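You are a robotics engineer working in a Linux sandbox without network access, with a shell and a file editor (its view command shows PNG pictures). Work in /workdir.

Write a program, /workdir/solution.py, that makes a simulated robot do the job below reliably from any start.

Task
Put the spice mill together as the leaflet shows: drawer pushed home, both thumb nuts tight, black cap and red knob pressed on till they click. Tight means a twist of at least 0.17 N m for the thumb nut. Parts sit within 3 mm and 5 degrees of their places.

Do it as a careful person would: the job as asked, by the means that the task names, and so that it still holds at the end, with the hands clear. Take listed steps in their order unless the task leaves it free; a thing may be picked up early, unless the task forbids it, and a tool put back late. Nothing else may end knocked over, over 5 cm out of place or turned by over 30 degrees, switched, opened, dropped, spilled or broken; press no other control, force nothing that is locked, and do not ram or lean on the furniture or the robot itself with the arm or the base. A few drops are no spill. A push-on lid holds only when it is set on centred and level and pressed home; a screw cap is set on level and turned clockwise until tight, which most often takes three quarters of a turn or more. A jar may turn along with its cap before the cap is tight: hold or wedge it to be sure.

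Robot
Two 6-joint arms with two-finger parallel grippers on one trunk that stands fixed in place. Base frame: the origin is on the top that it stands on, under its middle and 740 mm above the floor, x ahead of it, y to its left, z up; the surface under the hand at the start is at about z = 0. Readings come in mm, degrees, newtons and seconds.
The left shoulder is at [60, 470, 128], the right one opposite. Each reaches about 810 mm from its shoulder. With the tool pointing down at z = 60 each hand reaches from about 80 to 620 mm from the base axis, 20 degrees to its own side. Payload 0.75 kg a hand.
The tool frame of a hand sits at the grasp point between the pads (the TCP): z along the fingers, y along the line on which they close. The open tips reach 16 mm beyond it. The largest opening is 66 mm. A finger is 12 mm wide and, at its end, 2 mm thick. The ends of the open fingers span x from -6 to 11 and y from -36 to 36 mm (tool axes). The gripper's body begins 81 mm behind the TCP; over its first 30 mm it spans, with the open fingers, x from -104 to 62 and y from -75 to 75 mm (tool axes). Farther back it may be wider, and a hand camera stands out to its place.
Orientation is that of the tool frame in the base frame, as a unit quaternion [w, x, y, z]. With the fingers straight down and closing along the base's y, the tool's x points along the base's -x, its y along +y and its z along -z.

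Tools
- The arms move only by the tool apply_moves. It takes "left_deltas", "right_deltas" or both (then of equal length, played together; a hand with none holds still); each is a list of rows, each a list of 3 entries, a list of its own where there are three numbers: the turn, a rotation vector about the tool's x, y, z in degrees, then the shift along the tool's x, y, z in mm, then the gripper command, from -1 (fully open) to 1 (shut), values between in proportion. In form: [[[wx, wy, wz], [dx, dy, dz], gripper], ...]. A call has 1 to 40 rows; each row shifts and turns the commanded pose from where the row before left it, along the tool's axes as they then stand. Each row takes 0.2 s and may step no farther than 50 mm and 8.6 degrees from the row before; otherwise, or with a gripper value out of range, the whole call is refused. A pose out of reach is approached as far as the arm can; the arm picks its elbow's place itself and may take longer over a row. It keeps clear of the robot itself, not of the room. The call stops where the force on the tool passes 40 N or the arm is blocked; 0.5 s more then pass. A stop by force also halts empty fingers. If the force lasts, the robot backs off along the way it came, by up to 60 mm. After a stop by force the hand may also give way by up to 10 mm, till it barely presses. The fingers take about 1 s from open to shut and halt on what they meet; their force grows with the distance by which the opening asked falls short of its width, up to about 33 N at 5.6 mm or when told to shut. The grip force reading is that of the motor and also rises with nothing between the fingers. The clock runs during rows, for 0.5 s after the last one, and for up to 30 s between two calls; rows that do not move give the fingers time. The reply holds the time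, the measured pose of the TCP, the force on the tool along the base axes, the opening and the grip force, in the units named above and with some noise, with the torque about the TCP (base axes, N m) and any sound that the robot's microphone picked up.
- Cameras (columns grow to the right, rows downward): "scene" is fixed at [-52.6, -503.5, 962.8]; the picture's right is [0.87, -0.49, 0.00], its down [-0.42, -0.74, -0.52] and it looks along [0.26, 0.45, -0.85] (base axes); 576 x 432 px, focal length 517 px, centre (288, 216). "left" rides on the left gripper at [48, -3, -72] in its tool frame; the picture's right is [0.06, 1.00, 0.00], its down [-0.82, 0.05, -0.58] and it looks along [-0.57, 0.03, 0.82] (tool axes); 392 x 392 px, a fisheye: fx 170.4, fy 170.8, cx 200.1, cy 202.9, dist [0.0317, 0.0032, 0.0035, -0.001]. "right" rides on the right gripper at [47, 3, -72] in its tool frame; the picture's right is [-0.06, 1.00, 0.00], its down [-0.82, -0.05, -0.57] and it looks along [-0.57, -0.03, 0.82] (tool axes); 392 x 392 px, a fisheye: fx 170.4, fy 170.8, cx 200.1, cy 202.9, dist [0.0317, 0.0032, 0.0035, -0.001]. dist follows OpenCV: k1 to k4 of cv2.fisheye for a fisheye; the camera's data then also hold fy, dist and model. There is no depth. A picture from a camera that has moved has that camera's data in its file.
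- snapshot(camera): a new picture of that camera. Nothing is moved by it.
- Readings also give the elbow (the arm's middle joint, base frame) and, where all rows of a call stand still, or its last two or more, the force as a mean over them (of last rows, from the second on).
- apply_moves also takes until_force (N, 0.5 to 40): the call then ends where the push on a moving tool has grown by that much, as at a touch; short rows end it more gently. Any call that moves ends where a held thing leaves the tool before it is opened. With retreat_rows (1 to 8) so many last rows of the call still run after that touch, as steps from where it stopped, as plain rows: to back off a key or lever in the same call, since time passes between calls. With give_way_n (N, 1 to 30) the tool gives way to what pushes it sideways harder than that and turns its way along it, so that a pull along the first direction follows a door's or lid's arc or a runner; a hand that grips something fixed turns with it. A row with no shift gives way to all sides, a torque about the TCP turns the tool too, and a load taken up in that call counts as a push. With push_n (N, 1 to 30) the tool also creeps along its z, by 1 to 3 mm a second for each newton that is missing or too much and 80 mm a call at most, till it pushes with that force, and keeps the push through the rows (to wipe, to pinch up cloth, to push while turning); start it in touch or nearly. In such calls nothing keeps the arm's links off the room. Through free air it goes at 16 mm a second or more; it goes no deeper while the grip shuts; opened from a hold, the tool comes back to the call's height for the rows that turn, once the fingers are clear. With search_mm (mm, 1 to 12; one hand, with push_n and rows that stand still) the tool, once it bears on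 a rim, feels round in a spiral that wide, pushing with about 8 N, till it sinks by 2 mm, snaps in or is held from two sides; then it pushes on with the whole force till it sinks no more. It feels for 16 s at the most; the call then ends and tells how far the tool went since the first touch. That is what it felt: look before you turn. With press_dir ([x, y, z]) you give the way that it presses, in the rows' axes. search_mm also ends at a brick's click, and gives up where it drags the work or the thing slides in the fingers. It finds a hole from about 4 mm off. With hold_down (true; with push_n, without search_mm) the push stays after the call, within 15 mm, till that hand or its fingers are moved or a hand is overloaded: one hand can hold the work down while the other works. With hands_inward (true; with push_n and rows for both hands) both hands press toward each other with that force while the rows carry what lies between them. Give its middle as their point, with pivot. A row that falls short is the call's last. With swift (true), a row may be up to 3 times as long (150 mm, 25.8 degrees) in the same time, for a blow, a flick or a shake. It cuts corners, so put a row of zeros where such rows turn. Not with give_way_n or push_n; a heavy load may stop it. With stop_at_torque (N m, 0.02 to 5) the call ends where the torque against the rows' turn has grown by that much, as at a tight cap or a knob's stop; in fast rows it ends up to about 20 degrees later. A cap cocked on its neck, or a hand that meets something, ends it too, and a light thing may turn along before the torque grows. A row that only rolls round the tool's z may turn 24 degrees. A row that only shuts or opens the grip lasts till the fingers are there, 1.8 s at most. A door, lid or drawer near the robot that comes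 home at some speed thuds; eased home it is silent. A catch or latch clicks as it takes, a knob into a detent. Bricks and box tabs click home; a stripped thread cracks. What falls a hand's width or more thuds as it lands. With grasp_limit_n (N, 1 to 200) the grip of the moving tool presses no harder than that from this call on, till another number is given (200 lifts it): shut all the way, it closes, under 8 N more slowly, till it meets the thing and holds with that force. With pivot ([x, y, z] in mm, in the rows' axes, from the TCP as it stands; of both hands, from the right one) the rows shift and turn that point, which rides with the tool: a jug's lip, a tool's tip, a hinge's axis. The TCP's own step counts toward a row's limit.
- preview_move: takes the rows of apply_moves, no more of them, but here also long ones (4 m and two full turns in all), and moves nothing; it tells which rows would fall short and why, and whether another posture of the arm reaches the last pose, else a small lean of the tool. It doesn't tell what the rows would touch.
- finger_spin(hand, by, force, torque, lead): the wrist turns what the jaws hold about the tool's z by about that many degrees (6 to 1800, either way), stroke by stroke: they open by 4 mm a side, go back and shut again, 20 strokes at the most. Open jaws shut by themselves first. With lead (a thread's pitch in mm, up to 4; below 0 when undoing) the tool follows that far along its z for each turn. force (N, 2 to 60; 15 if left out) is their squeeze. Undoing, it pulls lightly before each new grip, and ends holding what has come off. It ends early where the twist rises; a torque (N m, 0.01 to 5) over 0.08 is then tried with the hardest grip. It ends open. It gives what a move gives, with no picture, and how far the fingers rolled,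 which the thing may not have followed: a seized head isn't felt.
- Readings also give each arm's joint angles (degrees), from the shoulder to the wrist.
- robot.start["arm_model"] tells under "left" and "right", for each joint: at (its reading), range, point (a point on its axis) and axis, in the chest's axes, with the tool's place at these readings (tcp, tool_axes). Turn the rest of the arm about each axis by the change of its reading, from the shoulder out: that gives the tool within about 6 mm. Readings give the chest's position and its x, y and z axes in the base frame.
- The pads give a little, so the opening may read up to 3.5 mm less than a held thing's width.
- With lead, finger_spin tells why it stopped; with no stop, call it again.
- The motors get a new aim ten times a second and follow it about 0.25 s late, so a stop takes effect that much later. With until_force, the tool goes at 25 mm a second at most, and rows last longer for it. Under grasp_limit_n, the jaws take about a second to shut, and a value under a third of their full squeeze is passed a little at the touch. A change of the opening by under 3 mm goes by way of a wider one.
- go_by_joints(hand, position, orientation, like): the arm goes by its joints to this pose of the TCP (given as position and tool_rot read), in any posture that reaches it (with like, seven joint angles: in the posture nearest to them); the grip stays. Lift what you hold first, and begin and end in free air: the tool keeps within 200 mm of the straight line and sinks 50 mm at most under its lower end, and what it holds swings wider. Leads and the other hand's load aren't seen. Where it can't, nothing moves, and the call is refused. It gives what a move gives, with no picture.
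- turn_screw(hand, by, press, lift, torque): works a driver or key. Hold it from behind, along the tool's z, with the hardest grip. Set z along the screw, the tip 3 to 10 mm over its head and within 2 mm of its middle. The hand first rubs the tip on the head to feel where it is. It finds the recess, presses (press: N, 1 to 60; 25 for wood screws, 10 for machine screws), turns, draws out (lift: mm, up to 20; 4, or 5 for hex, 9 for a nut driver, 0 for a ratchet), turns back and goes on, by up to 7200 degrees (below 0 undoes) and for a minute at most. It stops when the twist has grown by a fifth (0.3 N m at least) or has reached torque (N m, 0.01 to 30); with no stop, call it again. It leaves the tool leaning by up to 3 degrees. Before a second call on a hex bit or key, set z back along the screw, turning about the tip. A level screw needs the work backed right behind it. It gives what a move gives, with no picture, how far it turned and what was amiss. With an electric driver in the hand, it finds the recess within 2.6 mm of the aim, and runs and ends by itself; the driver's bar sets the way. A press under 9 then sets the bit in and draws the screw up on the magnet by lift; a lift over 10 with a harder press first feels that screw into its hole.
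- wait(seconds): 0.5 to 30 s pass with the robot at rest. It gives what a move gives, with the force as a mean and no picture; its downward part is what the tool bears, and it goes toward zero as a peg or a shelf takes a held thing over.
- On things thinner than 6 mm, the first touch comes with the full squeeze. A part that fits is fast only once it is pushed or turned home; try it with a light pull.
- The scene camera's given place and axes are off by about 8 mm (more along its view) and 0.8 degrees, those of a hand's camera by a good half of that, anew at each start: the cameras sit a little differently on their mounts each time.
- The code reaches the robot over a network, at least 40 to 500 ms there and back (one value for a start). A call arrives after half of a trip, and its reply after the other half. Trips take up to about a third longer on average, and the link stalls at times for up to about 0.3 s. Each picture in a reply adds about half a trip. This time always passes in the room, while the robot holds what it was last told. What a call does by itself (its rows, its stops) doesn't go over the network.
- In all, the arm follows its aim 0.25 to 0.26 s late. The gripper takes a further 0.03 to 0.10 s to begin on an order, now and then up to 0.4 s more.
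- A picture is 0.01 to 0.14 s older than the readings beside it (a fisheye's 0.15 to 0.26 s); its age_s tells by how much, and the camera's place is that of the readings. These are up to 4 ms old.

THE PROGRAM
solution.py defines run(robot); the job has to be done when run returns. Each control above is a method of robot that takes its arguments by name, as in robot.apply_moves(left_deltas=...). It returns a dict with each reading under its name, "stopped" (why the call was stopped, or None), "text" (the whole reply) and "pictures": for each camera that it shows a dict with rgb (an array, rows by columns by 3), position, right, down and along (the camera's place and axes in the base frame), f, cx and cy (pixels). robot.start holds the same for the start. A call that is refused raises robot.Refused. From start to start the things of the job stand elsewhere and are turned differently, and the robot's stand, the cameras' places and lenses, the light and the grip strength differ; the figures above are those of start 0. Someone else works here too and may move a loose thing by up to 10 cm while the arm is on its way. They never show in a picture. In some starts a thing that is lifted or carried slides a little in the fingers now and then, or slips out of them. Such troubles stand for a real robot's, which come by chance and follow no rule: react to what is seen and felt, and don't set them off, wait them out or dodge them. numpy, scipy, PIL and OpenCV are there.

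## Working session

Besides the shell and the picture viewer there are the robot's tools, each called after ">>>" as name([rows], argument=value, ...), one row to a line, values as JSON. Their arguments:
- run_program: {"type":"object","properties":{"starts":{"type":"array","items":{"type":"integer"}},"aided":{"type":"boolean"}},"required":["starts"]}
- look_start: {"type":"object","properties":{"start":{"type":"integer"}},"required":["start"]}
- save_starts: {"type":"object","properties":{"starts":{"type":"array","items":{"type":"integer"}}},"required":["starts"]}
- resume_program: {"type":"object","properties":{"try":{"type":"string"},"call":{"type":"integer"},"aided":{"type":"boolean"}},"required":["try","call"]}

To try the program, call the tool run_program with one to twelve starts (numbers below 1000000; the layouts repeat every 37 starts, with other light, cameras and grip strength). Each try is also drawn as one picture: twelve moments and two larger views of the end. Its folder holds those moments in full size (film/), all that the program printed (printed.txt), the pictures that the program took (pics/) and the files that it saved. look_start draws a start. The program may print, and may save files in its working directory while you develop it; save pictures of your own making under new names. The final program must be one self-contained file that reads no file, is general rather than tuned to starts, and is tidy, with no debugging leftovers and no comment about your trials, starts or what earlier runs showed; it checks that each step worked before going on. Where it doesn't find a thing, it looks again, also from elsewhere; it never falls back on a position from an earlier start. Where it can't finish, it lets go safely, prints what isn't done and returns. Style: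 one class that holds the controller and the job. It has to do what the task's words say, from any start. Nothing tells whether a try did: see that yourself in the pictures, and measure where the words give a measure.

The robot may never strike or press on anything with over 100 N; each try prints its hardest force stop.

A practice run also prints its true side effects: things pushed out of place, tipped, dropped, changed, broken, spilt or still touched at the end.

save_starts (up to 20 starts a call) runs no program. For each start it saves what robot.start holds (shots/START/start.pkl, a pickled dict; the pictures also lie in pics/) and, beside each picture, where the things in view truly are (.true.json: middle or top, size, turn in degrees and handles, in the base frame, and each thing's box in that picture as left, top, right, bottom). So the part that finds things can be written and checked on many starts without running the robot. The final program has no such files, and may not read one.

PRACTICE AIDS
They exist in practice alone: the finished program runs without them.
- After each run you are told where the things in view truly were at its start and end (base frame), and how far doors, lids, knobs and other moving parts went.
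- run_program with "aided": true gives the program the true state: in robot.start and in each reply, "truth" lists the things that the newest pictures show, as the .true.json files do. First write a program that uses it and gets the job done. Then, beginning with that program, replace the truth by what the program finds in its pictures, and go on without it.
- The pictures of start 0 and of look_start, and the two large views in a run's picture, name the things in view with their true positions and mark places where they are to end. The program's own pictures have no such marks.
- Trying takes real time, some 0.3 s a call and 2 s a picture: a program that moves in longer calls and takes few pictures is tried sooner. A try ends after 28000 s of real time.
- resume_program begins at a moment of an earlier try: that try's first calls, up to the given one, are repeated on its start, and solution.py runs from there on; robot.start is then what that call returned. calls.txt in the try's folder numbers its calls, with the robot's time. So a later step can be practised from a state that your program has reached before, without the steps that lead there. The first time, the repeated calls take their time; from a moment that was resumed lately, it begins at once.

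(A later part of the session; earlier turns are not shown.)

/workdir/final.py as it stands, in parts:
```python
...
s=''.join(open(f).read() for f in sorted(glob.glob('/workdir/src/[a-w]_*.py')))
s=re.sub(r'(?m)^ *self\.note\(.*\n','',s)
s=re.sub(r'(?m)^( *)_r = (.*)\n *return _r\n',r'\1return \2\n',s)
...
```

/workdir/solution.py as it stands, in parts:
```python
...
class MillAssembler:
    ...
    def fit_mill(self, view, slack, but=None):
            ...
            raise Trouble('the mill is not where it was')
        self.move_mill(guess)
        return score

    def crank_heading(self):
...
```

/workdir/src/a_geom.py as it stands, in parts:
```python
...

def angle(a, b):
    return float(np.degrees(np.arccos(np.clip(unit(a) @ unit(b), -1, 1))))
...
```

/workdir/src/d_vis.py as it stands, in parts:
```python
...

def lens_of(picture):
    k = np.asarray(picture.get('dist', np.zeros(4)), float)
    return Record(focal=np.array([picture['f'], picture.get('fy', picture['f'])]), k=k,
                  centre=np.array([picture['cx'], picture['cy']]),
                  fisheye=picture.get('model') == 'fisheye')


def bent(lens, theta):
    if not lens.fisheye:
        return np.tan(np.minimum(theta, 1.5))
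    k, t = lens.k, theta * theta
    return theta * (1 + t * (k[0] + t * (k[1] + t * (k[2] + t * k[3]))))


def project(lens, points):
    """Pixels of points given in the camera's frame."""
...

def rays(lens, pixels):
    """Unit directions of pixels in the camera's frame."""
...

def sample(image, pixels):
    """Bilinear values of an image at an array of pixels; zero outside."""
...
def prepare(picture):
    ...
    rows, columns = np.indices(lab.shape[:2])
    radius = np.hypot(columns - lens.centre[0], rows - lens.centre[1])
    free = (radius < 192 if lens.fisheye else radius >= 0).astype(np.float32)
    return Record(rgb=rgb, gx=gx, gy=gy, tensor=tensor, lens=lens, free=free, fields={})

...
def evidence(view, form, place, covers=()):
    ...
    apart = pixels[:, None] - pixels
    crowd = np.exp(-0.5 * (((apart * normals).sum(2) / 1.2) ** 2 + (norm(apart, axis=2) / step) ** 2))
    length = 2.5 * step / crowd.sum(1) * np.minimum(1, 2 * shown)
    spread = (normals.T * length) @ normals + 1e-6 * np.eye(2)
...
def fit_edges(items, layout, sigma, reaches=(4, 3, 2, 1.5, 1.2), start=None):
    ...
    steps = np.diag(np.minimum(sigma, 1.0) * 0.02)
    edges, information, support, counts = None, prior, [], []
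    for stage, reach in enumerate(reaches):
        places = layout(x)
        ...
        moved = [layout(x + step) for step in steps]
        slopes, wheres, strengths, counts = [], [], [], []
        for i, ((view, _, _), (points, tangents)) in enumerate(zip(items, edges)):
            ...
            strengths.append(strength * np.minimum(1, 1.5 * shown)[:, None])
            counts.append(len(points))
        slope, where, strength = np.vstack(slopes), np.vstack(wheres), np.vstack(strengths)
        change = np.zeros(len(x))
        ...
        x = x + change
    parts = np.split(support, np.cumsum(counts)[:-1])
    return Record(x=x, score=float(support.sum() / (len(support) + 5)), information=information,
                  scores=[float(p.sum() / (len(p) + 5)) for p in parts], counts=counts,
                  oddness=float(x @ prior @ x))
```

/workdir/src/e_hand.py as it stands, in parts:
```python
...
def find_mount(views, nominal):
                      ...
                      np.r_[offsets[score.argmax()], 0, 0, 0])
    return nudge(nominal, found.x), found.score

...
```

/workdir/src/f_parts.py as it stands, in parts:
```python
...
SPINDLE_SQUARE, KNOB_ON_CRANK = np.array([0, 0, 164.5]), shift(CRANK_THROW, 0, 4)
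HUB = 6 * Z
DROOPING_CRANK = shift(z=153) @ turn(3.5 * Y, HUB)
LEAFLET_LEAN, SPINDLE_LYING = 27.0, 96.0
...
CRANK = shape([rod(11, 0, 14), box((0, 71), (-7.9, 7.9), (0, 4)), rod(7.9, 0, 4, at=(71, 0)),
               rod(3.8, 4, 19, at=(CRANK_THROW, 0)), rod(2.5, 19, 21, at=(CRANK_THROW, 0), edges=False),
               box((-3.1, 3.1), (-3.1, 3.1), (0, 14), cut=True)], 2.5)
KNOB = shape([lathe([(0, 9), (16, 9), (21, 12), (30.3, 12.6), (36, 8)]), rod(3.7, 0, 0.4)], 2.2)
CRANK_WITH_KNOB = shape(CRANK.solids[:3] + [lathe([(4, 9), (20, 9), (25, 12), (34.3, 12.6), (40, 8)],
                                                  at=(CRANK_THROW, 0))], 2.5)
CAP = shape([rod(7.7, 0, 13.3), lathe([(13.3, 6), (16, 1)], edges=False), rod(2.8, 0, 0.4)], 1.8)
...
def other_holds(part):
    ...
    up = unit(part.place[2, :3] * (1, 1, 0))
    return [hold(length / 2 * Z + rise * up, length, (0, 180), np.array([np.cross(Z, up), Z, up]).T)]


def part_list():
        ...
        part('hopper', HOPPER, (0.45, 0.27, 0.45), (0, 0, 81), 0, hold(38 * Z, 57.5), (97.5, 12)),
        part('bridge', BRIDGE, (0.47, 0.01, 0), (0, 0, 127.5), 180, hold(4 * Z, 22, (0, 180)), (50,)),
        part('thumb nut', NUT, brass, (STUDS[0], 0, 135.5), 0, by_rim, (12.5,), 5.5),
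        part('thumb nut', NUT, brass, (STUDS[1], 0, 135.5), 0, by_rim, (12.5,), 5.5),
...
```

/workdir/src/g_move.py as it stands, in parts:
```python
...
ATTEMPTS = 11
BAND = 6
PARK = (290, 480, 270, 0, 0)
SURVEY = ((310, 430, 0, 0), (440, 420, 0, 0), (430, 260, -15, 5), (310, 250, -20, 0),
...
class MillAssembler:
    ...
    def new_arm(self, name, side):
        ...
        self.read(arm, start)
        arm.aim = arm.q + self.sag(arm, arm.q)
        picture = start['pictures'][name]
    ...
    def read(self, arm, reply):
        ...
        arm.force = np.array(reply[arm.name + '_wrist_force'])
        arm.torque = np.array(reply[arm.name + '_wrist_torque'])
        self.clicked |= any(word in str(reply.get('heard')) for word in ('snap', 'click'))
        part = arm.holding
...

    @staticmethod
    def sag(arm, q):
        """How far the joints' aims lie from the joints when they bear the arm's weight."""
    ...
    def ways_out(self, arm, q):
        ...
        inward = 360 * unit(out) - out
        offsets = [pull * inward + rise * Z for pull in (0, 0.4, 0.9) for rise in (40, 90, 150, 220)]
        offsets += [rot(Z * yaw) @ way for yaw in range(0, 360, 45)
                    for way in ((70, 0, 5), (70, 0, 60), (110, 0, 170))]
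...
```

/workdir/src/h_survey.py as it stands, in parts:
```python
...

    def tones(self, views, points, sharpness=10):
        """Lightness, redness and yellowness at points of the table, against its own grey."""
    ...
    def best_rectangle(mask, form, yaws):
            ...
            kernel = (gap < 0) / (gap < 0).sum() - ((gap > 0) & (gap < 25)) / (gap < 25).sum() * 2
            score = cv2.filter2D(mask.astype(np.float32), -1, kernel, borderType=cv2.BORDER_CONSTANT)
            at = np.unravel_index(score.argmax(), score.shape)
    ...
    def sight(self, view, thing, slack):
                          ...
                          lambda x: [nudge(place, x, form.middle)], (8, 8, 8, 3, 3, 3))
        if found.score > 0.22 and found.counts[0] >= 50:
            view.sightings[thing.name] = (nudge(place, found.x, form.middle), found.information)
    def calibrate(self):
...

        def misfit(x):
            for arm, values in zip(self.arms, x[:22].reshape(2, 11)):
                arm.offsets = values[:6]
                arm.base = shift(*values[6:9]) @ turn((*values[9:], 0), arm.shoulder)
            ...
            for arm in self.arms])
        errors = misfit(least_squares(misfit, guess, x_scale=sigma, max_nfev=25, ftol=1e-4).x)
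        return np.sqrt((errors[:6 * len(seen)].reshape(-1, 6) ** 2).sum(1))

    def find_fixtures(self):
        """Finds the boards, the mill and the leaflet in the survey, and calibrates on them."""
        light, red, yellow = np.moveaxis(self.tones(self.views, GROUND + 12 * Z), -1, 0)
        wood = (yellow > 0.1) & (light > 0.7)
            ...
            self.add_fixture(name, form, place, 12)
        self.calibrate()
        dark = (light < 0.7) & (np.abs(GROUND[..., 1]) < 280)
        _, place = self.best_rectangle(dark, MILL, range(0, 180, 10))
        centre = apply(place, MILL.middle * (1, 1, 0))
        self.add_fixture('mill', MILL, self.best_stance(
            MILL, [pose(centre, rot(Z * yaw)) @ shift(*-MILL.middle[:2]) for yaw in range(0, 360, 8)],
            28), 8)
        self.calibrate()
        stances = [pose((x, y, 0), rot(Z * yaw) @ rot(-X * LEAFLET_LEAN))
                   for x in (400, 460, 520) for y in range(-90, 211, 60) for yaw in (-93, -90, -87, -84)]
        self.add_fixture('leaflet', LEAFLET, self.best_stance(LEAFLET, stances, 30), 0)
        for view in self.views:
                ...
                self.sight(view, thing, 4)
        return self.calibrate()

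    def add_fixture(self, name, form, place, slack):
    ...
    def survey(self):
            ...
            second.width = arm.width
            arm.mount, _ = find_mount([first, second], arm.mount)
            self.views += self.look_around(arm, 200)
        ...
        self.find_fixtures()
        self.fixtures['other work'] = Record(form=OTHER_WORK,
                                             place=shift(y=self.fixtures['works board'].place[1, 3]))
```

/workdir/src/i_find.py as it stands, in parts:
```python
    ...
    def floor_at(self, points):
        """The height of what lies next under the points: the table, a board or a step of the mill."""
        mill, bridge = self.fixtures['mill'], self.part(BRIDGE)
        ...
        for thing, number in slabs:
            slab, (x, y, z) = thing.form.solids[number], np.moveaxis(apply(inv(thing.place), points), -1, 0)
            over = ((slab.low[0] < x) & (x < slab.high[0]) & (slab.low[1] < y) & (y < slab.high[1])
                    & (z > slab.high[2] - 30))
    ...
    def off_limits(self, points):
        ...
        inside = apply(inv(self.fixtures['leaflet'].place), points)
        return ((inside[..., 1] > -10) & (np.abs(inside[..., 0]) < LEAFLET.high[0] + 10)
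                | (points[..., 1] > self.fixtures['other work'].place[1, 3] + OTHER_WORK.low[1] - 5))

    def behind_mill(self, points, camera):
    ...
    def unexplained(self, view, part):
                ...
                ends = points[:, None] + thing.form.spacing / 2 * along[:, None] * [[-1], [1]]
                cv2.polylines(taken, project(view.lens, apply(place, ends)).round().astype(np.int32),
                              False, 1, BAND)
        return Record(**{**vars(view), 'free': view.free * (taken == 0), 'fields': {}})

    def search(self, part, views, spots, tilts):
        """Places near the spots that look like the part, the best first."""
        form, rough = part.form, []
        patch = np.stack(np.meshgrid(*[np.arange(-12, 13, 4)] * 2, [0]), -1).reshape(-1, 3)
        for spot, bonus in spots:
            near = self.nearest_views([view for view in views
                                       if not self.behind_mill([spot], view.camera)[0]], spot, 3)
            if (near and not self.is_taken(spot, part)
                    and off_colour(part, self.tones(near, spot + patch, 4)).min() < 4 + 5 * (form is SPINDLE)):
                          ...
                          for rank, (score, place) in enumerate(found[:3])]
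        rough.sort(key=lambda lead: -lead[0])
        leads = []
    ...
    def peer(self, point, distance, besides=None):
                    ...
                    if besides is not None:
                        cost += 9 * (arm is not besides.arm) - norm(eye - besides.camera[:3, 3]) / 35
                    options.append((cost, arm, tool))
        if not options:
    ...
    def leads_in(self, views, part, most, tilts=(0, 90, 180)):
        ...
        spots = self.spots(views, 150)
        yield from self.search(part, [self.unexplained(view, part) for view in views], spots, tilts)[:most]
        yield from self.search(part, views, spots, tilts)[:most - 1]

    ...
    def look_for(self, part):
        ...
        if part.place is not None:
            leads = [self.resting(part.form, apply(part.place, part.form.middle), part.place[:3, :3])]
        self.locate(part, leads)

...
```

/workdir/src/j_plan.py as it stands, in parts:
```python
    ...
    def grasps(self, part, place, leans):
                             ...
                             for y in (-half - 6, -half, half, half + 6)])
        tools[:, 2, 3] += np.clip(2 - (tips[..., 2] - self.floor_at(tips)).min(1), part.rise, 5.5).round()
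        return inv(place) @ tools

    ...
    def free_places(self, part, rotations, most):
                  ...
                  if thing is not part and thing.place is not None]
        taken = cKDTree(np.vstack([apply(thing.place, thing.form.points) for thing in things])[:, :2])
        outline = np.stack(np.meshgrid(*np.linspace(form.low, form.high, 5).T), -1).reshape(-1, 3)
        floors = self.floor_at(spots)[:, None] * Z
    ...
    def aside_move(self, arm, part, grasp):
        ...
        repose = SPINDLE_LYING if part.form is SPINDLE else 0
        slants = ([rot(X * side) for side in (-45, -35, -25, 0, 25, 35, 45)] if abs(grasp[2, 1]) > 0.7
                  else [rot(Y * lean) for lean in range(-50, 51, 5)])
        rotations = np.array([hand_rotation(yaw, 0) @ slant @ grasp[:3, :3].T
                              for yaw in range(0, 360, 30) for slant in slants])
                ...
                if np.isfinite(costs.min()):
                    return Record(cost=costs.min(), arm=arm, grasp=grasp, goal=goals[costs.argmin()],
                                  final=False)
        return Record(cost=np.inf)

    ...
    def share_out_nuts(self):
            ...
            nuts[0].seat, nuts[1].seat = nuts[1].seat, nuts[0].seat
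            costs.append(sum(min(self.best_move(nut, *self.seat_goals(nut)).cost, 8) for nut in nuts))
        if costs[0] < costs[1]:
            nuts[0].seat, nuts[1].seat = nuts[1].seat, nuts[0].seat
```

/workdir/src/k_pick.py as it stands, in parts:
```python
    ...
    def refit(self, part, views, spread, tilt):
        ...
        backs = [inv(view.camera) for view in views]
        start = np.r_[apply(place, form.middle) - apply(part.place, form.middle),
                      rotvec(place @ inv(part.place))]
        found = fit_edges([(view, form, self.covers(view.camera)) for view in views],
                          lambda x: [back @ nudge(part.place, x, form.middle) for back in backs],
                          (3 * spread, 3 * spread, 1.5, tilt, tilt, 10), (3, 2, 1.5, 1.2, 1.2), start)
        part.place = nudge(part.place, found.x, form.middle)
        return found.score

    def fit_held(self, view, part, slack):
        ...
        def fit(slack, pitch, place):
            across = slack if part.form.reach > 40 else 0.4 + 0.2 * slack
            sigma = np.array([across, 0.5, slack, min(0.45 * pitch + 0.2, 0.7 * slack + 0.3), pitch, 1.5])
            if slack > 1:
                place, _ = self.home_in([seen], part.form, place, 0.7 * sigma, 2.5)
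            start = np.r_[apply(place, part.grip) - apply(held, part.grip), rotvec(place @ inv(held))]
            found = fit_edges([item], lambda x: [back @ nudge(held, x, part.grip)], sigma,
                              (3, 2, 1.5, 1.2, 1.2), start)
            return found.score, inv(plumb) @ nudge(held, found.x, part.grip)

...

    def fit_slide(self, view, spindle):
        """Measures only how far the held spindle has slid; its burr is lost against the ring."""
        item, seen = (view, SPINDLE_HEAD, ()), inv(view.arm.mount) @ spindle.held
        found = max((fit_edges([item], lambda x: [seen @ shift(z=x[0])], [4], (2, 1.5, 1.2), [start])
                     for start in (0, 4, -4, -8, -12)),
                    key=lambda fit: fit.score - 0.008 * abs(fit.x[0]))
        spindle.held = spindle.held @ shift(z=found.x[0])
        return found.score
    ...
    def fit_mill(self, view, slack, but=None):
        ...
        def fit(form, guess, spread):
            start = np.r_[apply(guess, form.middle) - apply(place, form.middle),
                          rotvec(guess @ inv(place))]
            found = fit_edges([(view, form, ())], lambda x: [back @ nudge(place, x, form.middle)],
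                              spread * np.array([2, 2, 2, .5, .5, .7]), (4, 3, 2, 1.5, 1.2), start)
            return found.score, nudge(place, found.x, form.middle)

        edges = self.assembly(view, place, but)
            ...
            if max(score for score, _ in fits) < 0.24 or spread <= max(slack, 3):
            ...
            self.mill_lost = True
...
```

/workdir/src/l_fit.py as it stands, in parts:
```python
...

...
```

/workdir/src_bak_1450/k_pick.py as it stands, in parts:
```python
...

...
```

```bash
cd /workdir; cat > /tmp/e.py <<'EOF'
from ed import *
import re,glob
# unused things
cut('d_', 'def rays(', 'def sample(', '')
cut('d_', 'def lens_of(', 'def sample(', '''def lens_of(picture):
    return Record(focal=np.array([picture['f'], picture['fy']]), k=np.array(picture['dist'], float),
                  centre=np.array([picture['cx'], picture['cy']]))


def project(lens, points):
    """Pixels of points given in a fisheye camera's frame."""
    r = np.hypot(points[..., 0], points[..., 1]) + 1e-9
    theta = np.minimum(np.arctan2(r, points[..., 2]), 1.7)
    k, t = lens.k, theta * theta
    scale = theta * (1 + t * (k[0] + t * (k[1] + t * (k[2] + t * k[3])))) / r
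    return points[..., :2] * scale[..., None] * lens.focal + lens.centre


''')
rep('d_', """    radius = np.hypot(columns - lens.centre[0], rows - lens.centre[1])
    free = (radius < 192 if lens.fisheye else radius >= 0).astype(np.float32)
""", """    free = (np.hypot(columns - lens.centre[0], rows - lens.centre[1]) < 192).astype(np.float32)
""")
rep('d_', """    crowd = np.exp(-0.5 * (((apart * normals).sum(2) / 1.2) ** 2 + (norm(apart, axis=2) / step) ** 2))
""", """    across = (apart * normals).sum(2)
    crowd = np.exp(-0.5 * ((across / 1.2) ** 2 + (norm(apart, axis=2) / step) ** 2))
""")
rep('d_', """    parts = np.split(support, np.cumsum(counts)[:-1])
    return Record(x=x, score=float(support.sum() / (len(support) + 5)), information=information,
                  scores=[float(p.sum() / (len(p) + 5)) for p in parts], counts=counts,
                  oddness=float(x @ prior @ x))
""", """    return Record(x=x, score=float(support.sum() / (len(support) + 5)), count=len(support),
                  information=information, oddness=float(x @ prior @ x))
""")
rep('d_', "    edges, information, support, counts = None, prior, [], []\n", "    edges, information, support = None, prior, None\n")
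rep('d_', "slopes, wheres, strengths, counts = [], [], [], []", "slopes, wheres, strengths = [], [], []")
rep('d_', "            counts.append(len(points))\n", "")
rep('h_', "found.counts[0] >= 50", "found.count >= 50")
rep('e_', "return nudge(nominal, found.x), found.score", "return nudge(nominal, found.x)")
rep('h_', "arm.mount, _ = find_mount", "arm.mount = find_mount")
rep('g_', "        arm.torque = np.array(reply[arm.name + '_wrist_torque'])\n", "")
rep('g_', "def sag(arm, q):", "def sag(q):")
p='/workdir/src/g_move.py'; s=open(p).read(); s=s.replace('self.sag(arm, ','self.sag('); open(p,'w').write(s)
rep('h_', """        errors = misfit(least_squares(misfit, guess, x_scale=sigma, max_nfev=25, ftol=1e-4).x)
        return np.sqrt((errors[:6 * len(seen)].reshape(-1, 6) ** 2).sum(1))
""", """        misfit(least_squares(misfit, guess, x_scale=sigma, max_nfev=25, ftol=1e-4).x)
""")
rep('h_', "        def misfit(x):\n", "        def misfit(x):\n            \"\"\"Takes these numbers on, and gives the errors that they leave.\"\"\"\n")
rep('h_', "        return self.calibrate()\n", "        self.calibrate()\n")
rep('h_', "    def tones(self, views,", "    @staticmethod\n    def tones(views,")
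rep('h_', "light, red, yellow = np.moveaxis(self.tones(self.views", "light, _, yellow = np.moveaxis(self.tones(self.views")
rep('k_', "    def fit_slide(self, view,", "    @staticmethod\n    def fit_slide(view,")
# long lines
rep('f_', """rod(3.8, 4, 19, at=(CRANK_THROW, 0)), rod(2.5, 19, 21, at=(CRANK_THROW, 0), edges=False),
""", """rod(3.8, 4, 19, at=PIN), rod(2.5, 19, 21, at=PIN, edges=False),
""")
rep('f_', """CRANK_WITH_KNOB = shape(CRANK.solids[:3] + [lathe([(4, 9), (20, 9), (25, 12), (34.3, 12.6), (40, 8)],
                                                  at=(CRANK_THROW, 0))], 2.5)""",
"""CRANK_WITH_KNOB = shape(CRANK.solids[:3] + [lathe(KNOB.solids[0].profile + (4, 0), at=PIN)], 2.5)""")
rep('f_', "HUB = 6 * Z\n", "HUB, PIN = 6 * Z, (CRANK_THROW, 0)\n")
rep('f_', """    return [hold(length / 2 * Z + rise * up, length, (0, 180), np.array([np.cross(Z, up), Z, up]).T)]
""", """    frame = np.array([np.cross(Z, up), Z, up]).T
    return [hold(length / 2 * Z + rise * up, length, (0, 180), frame)]
""")
rep('f_', "(0, 0, 127.5), 180, hold(4 * Z, 22, (0, 180)), (50,)),", "(0, 0, 127.5), 180,\n             hold(4 * Z, 22, (0, 180)), (50,)),")
rep('g_', "offsets = [pull * inward + rise * Z for pull in (0, 0.4, 0.9) for rise in (40, 90, 150, 220)]",
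 "offsets = [pull * inward + rise * Z\n                   for pull in (0, 0.4, 0.9) for rise in (40, 90, 150, 220)]")
rep('h_', "score = cv2.filter2D(mask.astype(np.float32), -1, kernel, borderType=cv2.BORDER_CONSTANT)",
 "score = cv2.filter2D(np.float32(mask), -1, kernel, borderType=cv2.BORDER_CONSTANT)")
rep('h_', """        self.add_fixture('mill', MILL, self.best_stance(
            MILL, [pose(centre, rot(Z * yaw)) @ shift(*-MILL.middle[:2]) for yaw in range(0, 360, 8)],
            28), 8)
""", """        stances = [pose(centre, rot(Z * yaw)) @ shift(*-MILL.middle[:2])
                   for yaw in range(0, 360, 8)]
        self.add_fixture('mill', MILL, self.best_stance(MILL, stances, 28), 8)
""")
rep('h_', """        stances = [pose((x, y, 0), rot(Z * yaw) @ rot(-X * LEAFLET_LEAN))
                   for x in (400, 460, 520) for y in range(-90, 211, 60) for yaw in (-93, -90, -87, -84)]
""", """        stances = [pose((x, y, 0), rot(Z * yaw) @ rot(-X * LEAFLET_LEAN)) for x in (400, 460, 520)
                   for y in range(-90, 211, 60) for yaw in (-93, -90, -87, -84)]
""")
rep('h_', """        self.fixtures['other work'] = Record(form=OTHER_WORK,
                                             place=shift(y=self.fixtures['works board'].place[1, 3]))""",
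"""        board = self.fixtures['works board'].place
        self.fixtures['other work'] = Record(form=OTHER_WORK, place=shift(y=board[1, 3]))""")
rep('i_', "The height of what lies next under the points: the table, a board or a step of the mill.", "The height of what lies under the points: the table, a board or a step of the mill.")
rep('i_', """            slab, (x, y, z) = thing.form.solids[number], np.moveaxis(apply(inv(thing.place), points), -1, 0)
""", """            slab = thing.form.solids[number]
            x, y, z = np.moveaxis(apply(inv(thing.place), points), -1, 0)
""")
rep('i_', """        return ((inside[..., 1] > -10) & (np.abs(inside[..., 0]) < LEAFLET.high[0] + 10)
                | (points[..., 1] > self.fixtures['other work'].place[1, 3] + OTHER_WORK.low[1] - 5))
""", """        border = self.fixtures['other work'].place[1, 3] + OTHER_WORK.low[1] - 5
        return ((inside[..., 1] > -10) & (np.abs(inside[..., 0]) < LEAFLET.high[0] + 10)
                | (points[..., 1] > border))
""")
rep('i_', """                cv2.polylines(taken, project(view.lens, apply(place, ends)).round().astype(np.int32),
                              False, 1, BAND)
""", """                pixels = project(view.lens, apply(place, ends)).round().astype(np.int32)
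                cv2.polylines(taken, pixels, False, 1, thickness=6)
""")
rep('g_', "BAND = 6\n", "")
cut('i_', "            if (near and not self.is_taken(spot, part)", "        rough.sort(", """            if not near or self.is_taken(spot, part):
                continue
            if off_colour(part, self.tones(near, spot + patch, 4)).min() < (9 if form is SPINDLE else 4):
                found = self.scan(near[:2], form, self.stances(part, spot, tilts), reach, step)
                for rank, (score, place) in enumerate(found[:3]):
                    merit = self.merit(near, part, score, place) + bonus - 0.05 * rank
                    rough.append((merit, bonus, place, near))
""".replace("            if off_colour(part, self.tones(near, spot + patch, 4)).min() < (9 if form is SPINDLE else 4):\n",
"            if off_colour(part, self.tones(near, spot + patch, 4)).min() < most_off_colour:\n"))
rep('i_', "        form, rough = part.form, []\n", """        form, rough = part.form, []
        reach, step = (form.reach // 4 * 4 - 4, 4) if form.reach > 40 else (21, 3)
        most_off_colour = 9 if form is SPINDLE else 4
""")
rep('i_', """                        cost += 9 * (arm is not besides.arm) - norm(eye - besides.camera[:3, 3]) / 35
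""", """                        apart = norm(eye - besides.camera[:3, 3])
                        cost += 9 * (arm is not besides.arm) - apart / 35
""")
rep('i_', """        yield from self.search(part, [self.unexplained(view, part) for view in views], spots, tilts)[:most]
""", """        masked = [self.unexplained(view, part) for view in views]
        yield from self.search(part, masked, spots, tilts)[:most]
""")
rep('i_', """            leads = [self.resting(part.form, apply(part.place, part.form.middle), part.place[:3, :3])]
""", """            middle = apply(part.place, part.form.middle)
            leads = [self.resting(part.form, middle, part.place[:3, :3])]
""")
rep('j_', """        tools[:, 2, 3] += np.clip(2 - (tips[..., 2] - self.floor_at(tips)).min(1), part.rise, 5.5).round()
""", """        gaps = (tips[..., 2] - self.floor_at(tips)).min(1)
        tools[:, 2, 3] += np.clip(2 - gaps, part.rise, 5.5).round()
""")
rep('j_', """        taken = cKDTree(np.vstack([apply(thing.place, thing.form.points) for thing in things])[:, :2])
""", """        points = np.vstack([apply(thing.place, thing.form.points) for thing in things])
        taken = cKDTree(points[:, :2])
""")
rep('j_', """        slants = ([rot(X * side) for side in (-45, -35, -25, 0, 25, 35, 45)] if abs(grasp[2, 1]) > 0.7
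                  else [rot(Y * lean) for lean in range(-50, 51, 5)])
""", """        if abs(grasp[2, 1]) > 0.7:
            slants = [rot(X * side) for side in (-45, -35, -25, 0, 25, 35, 45)]
        else:
            slants = [rot(Y * lean) for lean in range(-50, 51, 5)]
""")
rep('j_', """                    return Record(cost=costs.min(), arm=arm, grasp=grasp, goal=goals[costs.argmin()],
                                  final=False)
""", """                    return Record(cost=costs.min(), arm=arm, grasp=grasp,
                                  goal=goals[costs.argmin()], final=False)
""")
rep('j_', """            costs.append(sum(min(self.best_move(nut, *self.seat_goals(nut)).cost, 8) for nut in nuts))
""", """            moves = [self.best_move(nut, *self.seat_goals(nut)) for nut in nuts]
            costs.append(sum(min(move.cost, 8) for move in moves))
""")
rep('k_', """                          (3 * spread, 3 * spread, 1.5, tilt, tilt, 10), (3, 2, 1.5, 1.2, 1.2), start)
""", """                          (3 * spread, 3 * spread, 1.5, tilt, tilt, 10), (3, 2, 1.5, 1.2, 1.2),
                          start)
""")
rep('k_', """            sigma = np.array([across, 0.5, slack, min(0.45 * pitch + 0.2, 0.7 * slack + 0.3), pitch, 1.5])
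""", """            roll = min(0.45 * pitch + 0.2, 0.7 * slack + 0.3)
            sigma = np.array([across, 0.5, slack, roll, pitch, 1.5])
""")
rep('k_', """            start = np.r_[apply(place, part.grip) - apply(held, part.grip), rotvec(place @ inv(held))]
            found = fit_edges([item], lambda x: [back @ nudge(held, x, part.grip)], sigma,
                              (3, 2, 1.5, 1.2, 1.2), start)
""", """            found = fit_edges([item], lambda x: [back @ nudge(held, x, part.grip)], sigma,
                              (3, 2, 1.5, 1.2, 1.2), step_to(held, place, part.grip))
""")
rep('a_', "def angle(a, b):", '''def step_to(frame, other, about):
    """The step with which nudge takes a frame to another."""
    return np.r_[apply(other, about) - apply(frame, about), rotvec(other @ inv(frame))]


def angle(a, b):''')
rep('k_', """        start = np.r_[apply(place, form.middle) - apply(part.place, form.middle),
                      rotvec(place @ inv(part.place))]
""", "")
rep('k_', """(3, 2, 1.5, 1.2, 1.2),
                          start)
""", """(3, 2, 1.5, 1.2, 1.2),
                          step_to(part.place, place, form.middle))
""")
rep('k_', """            start = np.r_[apply(guess, form.middle) - apply(place, form.middle),
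                          rotvec(guess @ inv(place))]
""", "")
rep('k_', "(4, 3, 2, 1.5, 1.2), start)\n            return found.score, nudge(place, found.x, form.middle)", "(4, 3, 2, 1.5, 1.2),\n                              step_to(place, guess, form.middle))\n            return found.score, nudge(place, found.x, form.middle)")
rep('k_', """            guess, _ = self.home_in([view], form, rest, np.array([1.5, 1.5, .7, .4, .4, 3]), 2.0, 120)
            start = np.r_[apply(guess, HUB) - apply(rest, HUB), rotvec(guess @ inv(rest))]
            found = fit_edges([(view, form, covers)], lambda x: [back @ nudge(rest, x, HUB)],
                              (1.5, 1.5, 0.7, 0.8, 0.8, 8), (3, 2, 1.5, 1.2), start)
""", """            guess, _ = self.home_in([view], form, rest, np.array([1.5, 1.5, 0.7, 0.4, 0.4, 3]),
                                    2.0, 120)
            found = fit_edges([(view, form, covers)], lambda x: [back @ nudge(rest, x, HUB)],
                              (1.5, 1.5, 0.7, 0.8, 0.8, 8), (3, 2, 1.5, 1.2),
                              step_to(rest, guess, HUB))
""")
rep('k_', """        found = max((fit_edges([item], lambda x: [seen @ shift(z=x[0])], [4], (2, 1.5, 1.2), [start])
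                     for start in (0, 4, -4, -8, -12)),
                    key=lambda fit: fit.score - 0.008 * abs(fit.x[0]))
""", """        fits = [fit_edges([item], lambda x: [seen @ shift(z=x[0])], [4], (2, 1.5, 1.2), [start])
                for start in (0, 4, -4, -8, -12)]
        found = max(fits, key=lambda fit: fit.score - 0.008 * abs(fit.x[0]))
""")
rep('k_', """                guess, _ = self.home_in([view], edges, place,
                                        spread * np.array([1, 1, .6, .15, .15, .25]), 1 + spread / 3)
""", """                sigma = spread * np.array([1, 1, .6, .15, .15, .25])
                guess, _ = self.home_in([view], edges, place, sigma, 1 + spread / 3)
""")
rep('k_', """        if score < 0.17 and fit(self.assembly(view, guess, self.parts), guess, max(slack, 5))[0] < 0.16:
            self.mill_lost = True
            raise Trouble('the mill is not where it was')
""", """        if score < 0.17:
            bare = self.assembly(view, guess, self.parts)
            if fit(bare, guess, max(slack, 5))[0] < 0.16:
                self.mill_lost = True
                raise Trouble('the mill is not where it was')
""")
rep('k_', "Measures the held knob's seat on the crank, which the knob and the fingers partly hide.", "Measures the held knob's seat on the crank, which knob and fingers partly hide.")
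rep('l_', """            if norm(np.cross(apply(miss, point) - point, onward)) < within and norm(rotvec(miss)) < 1.8:
""", """            aside = norm(np.cross(apply(miss, point) - point, onward))
            if aside < within and norm(rotvec(miss)) < 1.8:
""")
rep('l_', """        found = max((fit_edges([item], lambda x: [back @ nudge(goal, x)],
                               np.r_[1 + 0.5 * reach * np.abs(out), 1.5, 1.5, 5], (2, 1.5, 1.2, 1.2),
                               np.r_[way * out, 0, 0, 0]) for way in range(0, reach + 1, 3)),
                    key=lambda fit: fit.score - 0.006 * min(abs(fit.x[:3] @ out), 6))
""", """        sigma = np.r_[1 + 0.5 * reach * np.abs(out), 1.5, 1.5, 5]
        fits = [fit_edges([item], lambda x: [back @ nudge(goal, x)], sigma, (2, 1.5, 1.2, 1.2),
                          np.r_[way * out, 0, 0, 0]) for way in range(0, reach + 1, 3)]
        found = max(fits, key=lambda fit: fit.score - 0.006 * min(abs(fit.x[:3] @ out), 6))
""")
rep('p_', "Opens the fingers where they are shut on something fixed, and lifts hands that are low.", "Opens fingers that are shut on something fixed, and lifts hands that are low.")
EOF
PYTHONPATH=. python3 /tmp/e.py && python3 final.py; grep -n "torque\|\.sag(\|counts\|scores\b" src/x_log.py | head; python3 - <<'EOF'
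import pickle,glob
d=pickle.load(open(sorted(glob.glob('/workdir/shots/*/start.pkl'))[0],'rb')); print({k:type(v).__name__ for k,v in d['pictures']['left'].items()})
d=pickle.load(open('/workdir/runs/045_start51/log.pkl','rb')); print(d['log'][3]['pic'].keys())
EOF
```

```text
once: ['__init__']
2432 lines
{'position': 'ndarray', 'right': 'ndarray', 'down': 'ndarray', 'along': 'ndarray', 'f': 'float', 'cx': 'float', 'cy': 'float', 'fy': 'float', 'dist': 'ndarray', 'model': 'str', 'age_s': 'float', 'rgb': 'ndarray'}
dict_keys(['position', 'right', 'down', 'along', 'f', 'cx', 'cy', 'fy', 'dist', 'model', 'age_s', 'rgb'])
```

```bash
cd /workdir; cat > /tmp/e.py <<'EOF'
from ed import *
rep('k_', "        self.move_mill(guess)\n        return score\n", "        self.move_mill(guess)\n        return score  # dev\n")
EOF
PYTHONPATH=. python3 /tmp/e.py; sed -i "s|^s=re.sub(r'(?m)^ \*self|s=re.sub(r'(?m)^.*# dev\\\\n','',s)\n&|" final.py; head -6 final.py; python3 final.py; grep -n "dev\|_r\b\|_a\b\|_b\b" solution.py; grep -n "fit_mill" solution.py | grep "=" ; python3 -c "import solution; print(solution.CRANK_WITH_KNOB.points.shape, solution.CRANK_WITH_KNOB.solids[-1].profile)"; sed -n '/def measure/,/def align/p' solution.py
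```

```text
"""Builds the final solution.py: the pieces without the notes."""
import glob,re,py_compile,ast
s=''.join(open(f).read() for f in sorted(glob.glob('/workdir/src/[a-w]_*.py')))
s=re.sub(r'(?m)^.*# dev\n','',s)
s=re.sub(r'(?m)^ *self\.note\(.*\n','',s)
s=re.sub(r'(?m)^( *)_r = (.*)\n *return _r\n',r'\1return \2\n',s)
once: ['__init__']
2431 lines
1728:    def fit_mill(self, view, slack, but=None):
(293, 3) [[ 4.   9. ]
 [20.   9. ]
 [25.  12. ]
 [34.3 12.6]
 [40.   8. ]]
    def measure(self, arm, part, goal, slack=2.0):
        """Looks where the held part is; gives its pose against a goal."""
        view = self.look(arm)
        if part.form is SPINDLE:
            score = self.fit_slide(view, part)
            if score < 0.045 and part.holder is not None:
                raise Trouble('the spindle has shifted in the fingers')
        else:
            score = self.fit_held(view, part, slack / 2)
            part.askew = score < (0.4 if part.form is BRIDGE else 0.25) * part.usual_fit
        self.fit_mill(view, slack)
        if part.form is KNOB:
            self.fit_pin(view, part)
        return inv(self.seat_of(part) @ goal) @ self.tool_at(arm) @ part.held

    def check_straight(self, arm, part, goal):
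        """Measures as above, and sees to it that the part has not turned in the fingers."""
        miss = self.measure(arm, part, goal)
        if part.askew or tilt_of(miss) > 13:
            part.askew = part.form is not SPINDLE
            raise Trouble('the %s has turned in the fingers' % part.name)
        return miss

    def align(self, arm, part, goal, within, onward=-Z, point=0 * Z):
```

>>> run_program(starts=[126,128,129,130,131,132])

```text
start 126: the program ran to its end; ended at 1233 s after 741 calls; force stops 0; side effects: none; picture: runs/046_start126/film.png
truly, at the start (base frame, mm): spice mill body middle [306.0, -10.0, 74.0], turned -12.0 degrees; mill drawer middle [472.0, 376.0, 32.0], turned 129.0 degrees; ring burr middle [362.0, 167.0, 30.0], turned 141.0 degrees; burr spindle middle [442.0, 192.0, 67.0], turned -84.0 degrees; copper hopper middle [214.0, 282.0, 23.0], turned -71.0 degrees; mill bridge middle [371.0, 298.0, 29.0], turned -84.0 degrees; spacer collar middle [319.0, -432.0, 9.0], turned 90.0 degrees; mill crank middle [477.0, -427.0, 11.0], turned -25.0 degrees; thumb nut middle [235.0, -439.0, 7.0], turned 50.0 degrees; thumb nut middle [205.0, -266.0, 12.0], turned 52.0 degrees; spindle cap middle [276.0, -369.0, 18.0], turned -66.0 degrees; crank knob middle [429.0, -231.0, 18.0], turned -169.0 degrees; shipping label middle [245.0, 570.0, 75.0], turned -90.0 degrees; mill crank board middle [297.0, -296.0, 5.0], turned -82.0 degrees; label feeder middle [271.0, 570.0, 38.0], turned -90.0 degrees; mill works board middle [360.0, 253.0, 12.0], turned -84.0 degrees
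truly, at the end (base frame, mm): spice mill body middle [306.0, -10.0, 74.0], turned -12.0 degrees; mill drawer middle [309.0, 1.0, 33.0], turned -12.0 degrees; ring burr middle [312.0, 17.0, 80.0], turned 78.0 degrees; burr spindle middle [313.0, 17.0, 117.0], turned -101.0 degrees; copper hopper middle [312.0, 17.0, 104.0], turned 129.0 degrees; mill bridge middle [313.0, 17.0, 131.0], turned 168.0 degrees; spacer collar middle [313.0, 16.0, 145.0], turned -90.0 degrees; mill crank middle [347.0, 9.0, 161.0], turned -12.0 degrees; thumb nut middle [271.0, 26.0, 142.0], turned -130.0 degrees; thumb nut middle [353.0, 8.0, 142.0], turned 168.0 degrees; spindle cap middle [314.0, 16.0, 176.0], turned 132.0 degrees; crank knob middle [383.0, 1.0, 171.0], turned -57.0 degrees; shipping label middle [245.0, 570.0, 75.0], turned -90.0 degrees; label feeder middle [271.0, 570.0, 38.0], turned -90.0 degrees; mill crank board middle [297.0, -296.0, 5.0], turned -82.0 degrees; marmalade jar middle [120.0, 625.0, 26.0], turned -90.0 degrees
The spice mill is put together.

start 128: the program ran to its end; ended at 1450 s after 881 calls; force stops 0; side effects: none; picture: runs/046_start128/film.png
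truly, at the start (base frame, mm): spice mill body middle [227.0, 12.0, 74.0], turned -14.0 degrees; mill drawer middle [262.0, 190.0, 18.0], turned 59.0 degrees; ring burr middle [388.0, 442.0, 13.0], turned 105.0 degrees; burr spindle middle [315.0, 300.0, 67.0], turned -90.0 degrees; copper hopper middle [217.0, 518.0, 23.0], turned -98.0 degrees; mill bridge middle [255.0, 413.0, 29.0], turned -90.0 degrees; spacer collar middle [275.0, -354.0, 9.0], turned 147.0 degrees; mill crank middle [371.0, 2.0, 11.0], turned -79.0 degrees; thumb nut middle [89.0, -13.0, 7.0], turned -176.0 degrees; thumb nut middle [233.0, -250.0, 17.0], turned 148.0 degrees; spindle cap middle [237.0, -357.0, 8.0], turned 146.0 degrees; crank knob middle [297.0, -148.0, 28.0], turned -158.0 degrees; spice mill leaflet middle [513.0, 99.0, 133.0], turned -90.0 degrees; mill crank board middle [240.0, -210.0, 5.0], turned -90.0 degrees; mill works board middle [240.0, 370.0, 12.0], turned -90.0 degrees
truly, at the end (base frame, mm): spice mill body middle [226.0, 12.0, 74.0], turned -14.0 degrees; mill drawer middle [229.0, 23.0, 33.0], turned -14.0 degrees; ring burr middle [233.0, 38.0, 80.0], turned 76.0 degrees; burr spindle middle [233.0, 39.0, 117.0], turned -104.0 degrees; copper hopper middle [232.0, 38.0, 104.0], turned -92.0 degrees; mill bridge middle [233.0, 38.0, 131.0], turned -13.0 degrees; spacer collar middle [233.0, 38.0, 144.0], turned 67.0 degrees; mill crank middle [267.0, 30.0, 162.0], turned -14.0 degrees; thumb nut middle [273.0, 28.0, 142.0], turned 135.0 degrees; thumb nut middle [191.0, 48.0, 142.0], turned -2.0 degrees; spindle cap middle [234.0, 39.0, 176.0], turned -33.0 degrees; crank knob middle [303.0, 21.0, 172.0], turned -112.0 degrees; mill works board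 middle [240.0, 370.0, 12.0], turned -90.0 degrees; shipping label middle [145.0, 670.0, 75.0], turned -90.0 degrees; label feeder middle [171.0, 670.0, 38.0], turned -90.0 degrees; mill crank board middle [241.0, -209.0, 5.0], turned -90.0 degrees
The spice mill is put together.

start 129: the program ran to its end; ended at 1238 s after 841 calls; force stops 0; side effects: none; picture: runs/046_start129/film.png
truly, at the start (base frame, mm): spice mill body middle [348.0, 146.0, 74.0], turned -94.0 degrees; mill drawer middle [254.0, 470.0, 35.0], turned -88.0 degrees; ring burr middle [183.0, 244.0, 13.0], turned 97.0 degrees; burr spindle middle [415.0, 300.0, 67.0], turned -90.0 degrees; copper hopper middle [480.0, 497.0, 23.0], turned -13.0 degrees; mill bridge middle [355.0, 413.0, 29.0], turned -90.0 degrees; spacer collar middle [197.0, -177.0, 9.0], turned 70.0 degrees; mill crank middle [381.0, -145.0, 21.0], turned -33.0 degrees; thumb nut middle [486.0, -188.0, 7.0], turned 34.0 degrees; thumb nut middle [209.0, 21.0, 7.0], turned -106.0 degrees; spindle cap middle [272.0, -190.0, 18.0], turned -53.0 degrees; crank knob middle [463.0, 29.0, 18.0], turned 29.0 degrees; mill works board middle [340.0, 370.0, 12.0], turned -90.0 degrees; mill crank board middle [344.0, -191.0, 5.0], turned -88.0 degrees; spice mill leaflet middle [609.0, 123.0, 133.0], turned -89.0 degrees; shipping label middle [245.0, 670.0, 75.0], turned -90.0 degrees
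truly, at the end (base frame, mm): spice mill body middle [348.0, 146.0, 74.0], turned -94.0 degrees; mill drawer middle [360.0, 144.0, 33.0], turned -95.0 degrees; ring burr middle [375.0, 143.0, 80.0], turned 86.0 degrees; burr spindle middle [376.0, 143.0, 117.0], turned -94.0 degrees; copper hopper middle [376.0, 144.0, 104.0], turned -148.0 degrees; mill bridge middle [375.0, 143.0, 131.0], turned -94.0 degrees; spacer collar middle [375.0, 143.0, 145.0], turned -141.0 degrees; mill crank middle [373.0, 108.0, 161.0], turned -93.0 degrees; thumb nut middle [379.0, 185.0, 142.0], turned 50.0 degrees; thumb nut middle [373.0, 102.0, 142.0], turned -126.0 degrees; spindle cap middle [376.0, 142.0, 176.0], turned -22.0 degrees; crank knob middle [372.0, 71.0, 171.0], turned 99.0 degrees; mill works board middle [340.0, 370.0, 12.0], turned -90.0 degrees; label feeder middle [271.0, 670.0, 38.0], turned -90.0 degrees; mill crank board middle [344.0, -191.0, 5.0], turned -88.0 degrees
The spice mill is put together.

start 130: the program ran to its end; ended at 1350 s after 843 calls; force stops 0; side effects: none; picture: runs/046_start130/film.png
truly, at the start (base frame, mm): spice mill body middle [295.0, 62.0, 74.0], turned -91.0 degrees; mill drawer middle [262.0, 224.0, 30.0], turned -138.0 degrees; ring burr middle [131.0, 245.0, 13.0], turned 104.0 degrees; burr spindle middle [379.0, 283.0, 67.0], turned -97.0 degrees; copper hopper middle [361.0, 503.0, 30.0], turned -6.0 degrees; mill bridge middle [333.0, 402.0, 29.0], turned -97.0 degrees; spacer collar middle [239.0, -193.0, 19.0], turned -160.0 degrees; mill crank middle [164.0, -209.0, 11.0], turned -143.0 degrees; thumb nut middle [128.0, 131.0, 7.0], turned -34.0 degrees; thumb nut middle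 [343.0, -358.0, 7.0], turned -97.0 degrees; spindle cap middle [234.0, -77.0, 8.0], turned -58.0 degrees; crank knob middle [432.0, 41.0, 18.0], turned 24.0 degrees; mill crank board middle [299.0, -227.0, 5.0], turned -85.0 degrees; spice mill leaflet middle [565.0, 77.0, 133.0], turned -89.0 degrees; mill works board middle [312.0, 361.0, 12.0], turned -97.0 degrees
truly, at the end (base frame, mm): spice mill body middle [295.0, 62.0, 74.0], turned -91.0 degrees; mill drawer middle [307.0, 61.0, 33.0], turned -91.0 degrees; ring burr middle [322.0, 61.0, 80.0], turned 90.0 degrees; burr spindle middle [322.0, 61.0, 117.0], turned 91.0 degrees; copper hopper middle [323.0, 61.0, 104.0], turned -144.0 degrees; mill bridge middle [322.0, 62.0, 131.0], turned 89.0 degrees; spacer collar middle [322.0, 62.0, 144.0], turned -70.0 degrees; mill crank middle [322.0, 27.0, 162.0], turned -89.0 degrees; thumb nut middle [323.0, 103.0, 142.0], turned 131.0 degrees; thumb nut middle [322.0, 19.0, 142.0], turned -115.0 degrees; spindle cap middle [322.0, 61.0, 176.0], turned -36.0 degrees; crank knob middle [323.0, -10.0, 172.0], turned -63.0 degrees; mill works board middle [312.0, 361.0, 12.0], turned -97.0 degrees; shipping label middle [195.0, 670.0, 75.0], turned -90.0 degrees; label feeder middle [221.0, 670.0, 38.0], turned -90.0 degrees; mill crank board middle [299.0, -227.0, 5.0], turned -85.0 degrees
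The spice mill is put together.

start 131: the program ran to its end; ended at 2070 s after 1236 calls; force stops 2, the hardest at 47 N; side effects: none; picture: runs/046_start131/film.png
truly, at the start (base frame, mm): spice mill body middle [392.0, 140.0, 74.0], turned -101.0 degrees; mill drawer middle [200.0, 6.0, 18.0], turned -118.0 degrees; ring burr middle [212.0, 504.0, 17.0], turned 59.0 degrees; burr spindle middle [415.0, 300.0, 67.0], turned -90.0 degrees; copper hopper middle [395.0, 531.0, 23.0], turned 92.0 degrees; mill bridge middle [355.0, 413.0, 29.0], turned -90.0 degrees; spacer collar middle [338.0, -87.0, 9.0], turned 158.0 degrees; mill crank middle [409.0, -322.0, 11.0], turned 34.0 degrees; thumb nut middle [206.0, -118.0, 7.0], turned 147.0 degrees; thumb nut middle [453.0, -236.0, 7.0], turned -163.0 degrees; spindle cap middle [394.0, -8.0, 8.0], turned 63.0 degrees; crank knob middle [389.0, -423.0, 18.0], turned -122.0 degrees; mill works board middle [340.0, 370.0, 12.0], turned -90.0 degrees; mill crank board middle [298.0, -233.0, 5.0], turned -87.0 degrees; spice mill leaflet middle [619.0, 123.0, 133.0], turned -90.0 degrees
truly, at the end (base frame, mm): spice mill body middle [392.0, 140.0, 74.0], turned -101.0 degrees; mill drawer middle [403.0, 137.0, 33.0], turned -102.0 degrees; ring burr middle [419.0, 134.0, 80.0], turned -11.0 degrees; burr spindle middle [420.0, 134.0, 117.0], turned 166.0 degrees; copper hopper middle [420.0, 134.0, 104.0], turned -55.0 degrees; mill bridge middle [420.0, 135.0, 131.0], turned 79.0 degrees; spacer collar middle [420.0, 134.0, 144.0], turned -168.0 degrees; mill crank middle [414.0, 100.0, 161.0], turned -100.0 degrees; thumb nut middle [427.0, 175.0, 142.0], turned -80.0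 degrees; thumb nut middle [411.0, 93.0, 142.0], turned -88.0 degrees; spindle cap middle [420.0, 134.0, 176.0], turned 116.0 degrees; crank knob middle [408.0, 64.0, 172.0], turned -110.0 degrees; shipping label middle [245.0, 670.0, 75.0], turned -90.0 degrees; mill works board middle [340.0, 370.0, 12.0], turned -90.0 degrees; label feeder middle [271.0, 670.0, 38.0], turned -90.0 degrees; mill crank board middle [298.0, -233.0, 5.0], turned -87.0 degrees
The spice mill is put together.

start 132: the program ran to its end; ended at 1811 s after 1219 calls; force stops 0; side effects: none; picture: runs/046_start132/film.png
truly, at the start (base frame, mm): spice mill body middle [264.0, -76.0, 74.0], turned -101.0 degrees; mill drawer middle [303.0, 122.0, 29.0], turned 42.0 degrees; ring burr middle [501.0, 300.0, 13.0], turned 101.0 degrees; burr spindle middle [415.0, 200.0, 67.0], turned -90.0 degrees; copper hopper middle [198.0, 354.0, 23.0], turned 76.0 degrees; mill bridge middle [355.0, 313.0, 29.0], turned -90.0 degrees; spacer collar middle [228.0, -278.0, 9.0], turned 134.0 degrees; mill crank middle [311.0, -418.0, 16.0], turned -128.0 degrees; thumb nut middle [477.0, -105.0, 7.0], turned -178.0 degrees; thumb nut middle [455.0, -263.0, 7.0], turned -138.0 degrees; spindle cap middle [383.0, -427.0, 8.0], turned -38.0 degrees; crank knob middle [219.0, -374.0, 18.0], turned 153.0 degrees; mill crank board middle [355.0, -288.0, 5.0], turned -94.0 degrees; mill works board middle [340.0, 270.0, 12.0], turned -90.0 degrees; spice mill leaflet middle [615.0, -18.0, 133.0], turned -90.0 degrees
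truly, at the end (base frame, mm): spice mill body middle [264.0, -77.0, 74.0], turned -100.0 degrees; mill drawer middle [276.0, -79.0, 33.0], turned -100.0 degrees; ring burr middle [291.0, -82.0, 80.0], turned 80.0 degrees; burr spindle middle [292.0, -82.0, 117.0], turned 172.0 degrees; copper hopper middle [292.0, -82.0, 104.0], turned -154.0 degrees; mill bridge middle [292.0, -83.0, 131.0], turned 80.0 degrees; spacer collar middle [292.0, -82.0, 144.0], turned -166.0 degrees; mill crank middle [366.0, -246.0, 21.0], turned -97.0 degrees; thumb nut middle [299.0, -40.0, 142.0], turned -113.0 degrees; thumb nut middle [284.0, -123.0, 142.0], turned -55.0 degrees; spindle cap middle [383.0, -427.0, 8.0], turned -38.0 degrees; crank knob middle [361.0, -282.0, 33.0], turned -129.0 degrees; mill crank board middle [355.0, -288.0, 5.0], turned -94.0 degrees; mill works board middle [340.0, 270.0, 12.0], turned -90.0 degrees
truly, parts that move: brown carton right top flap turns from 90 (shut) to 0 (open) degrees: -0 at the start, -0 to -0 on the way, -0 at the end; brown carton back top flap turns from 90 (shut) to 0 (open) degrees: 0 at the start, 0 to 0 on the way, 0 at the end
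Stopped, because the red knob comes down beside its seat.
Not done: red knob, black cap.
```

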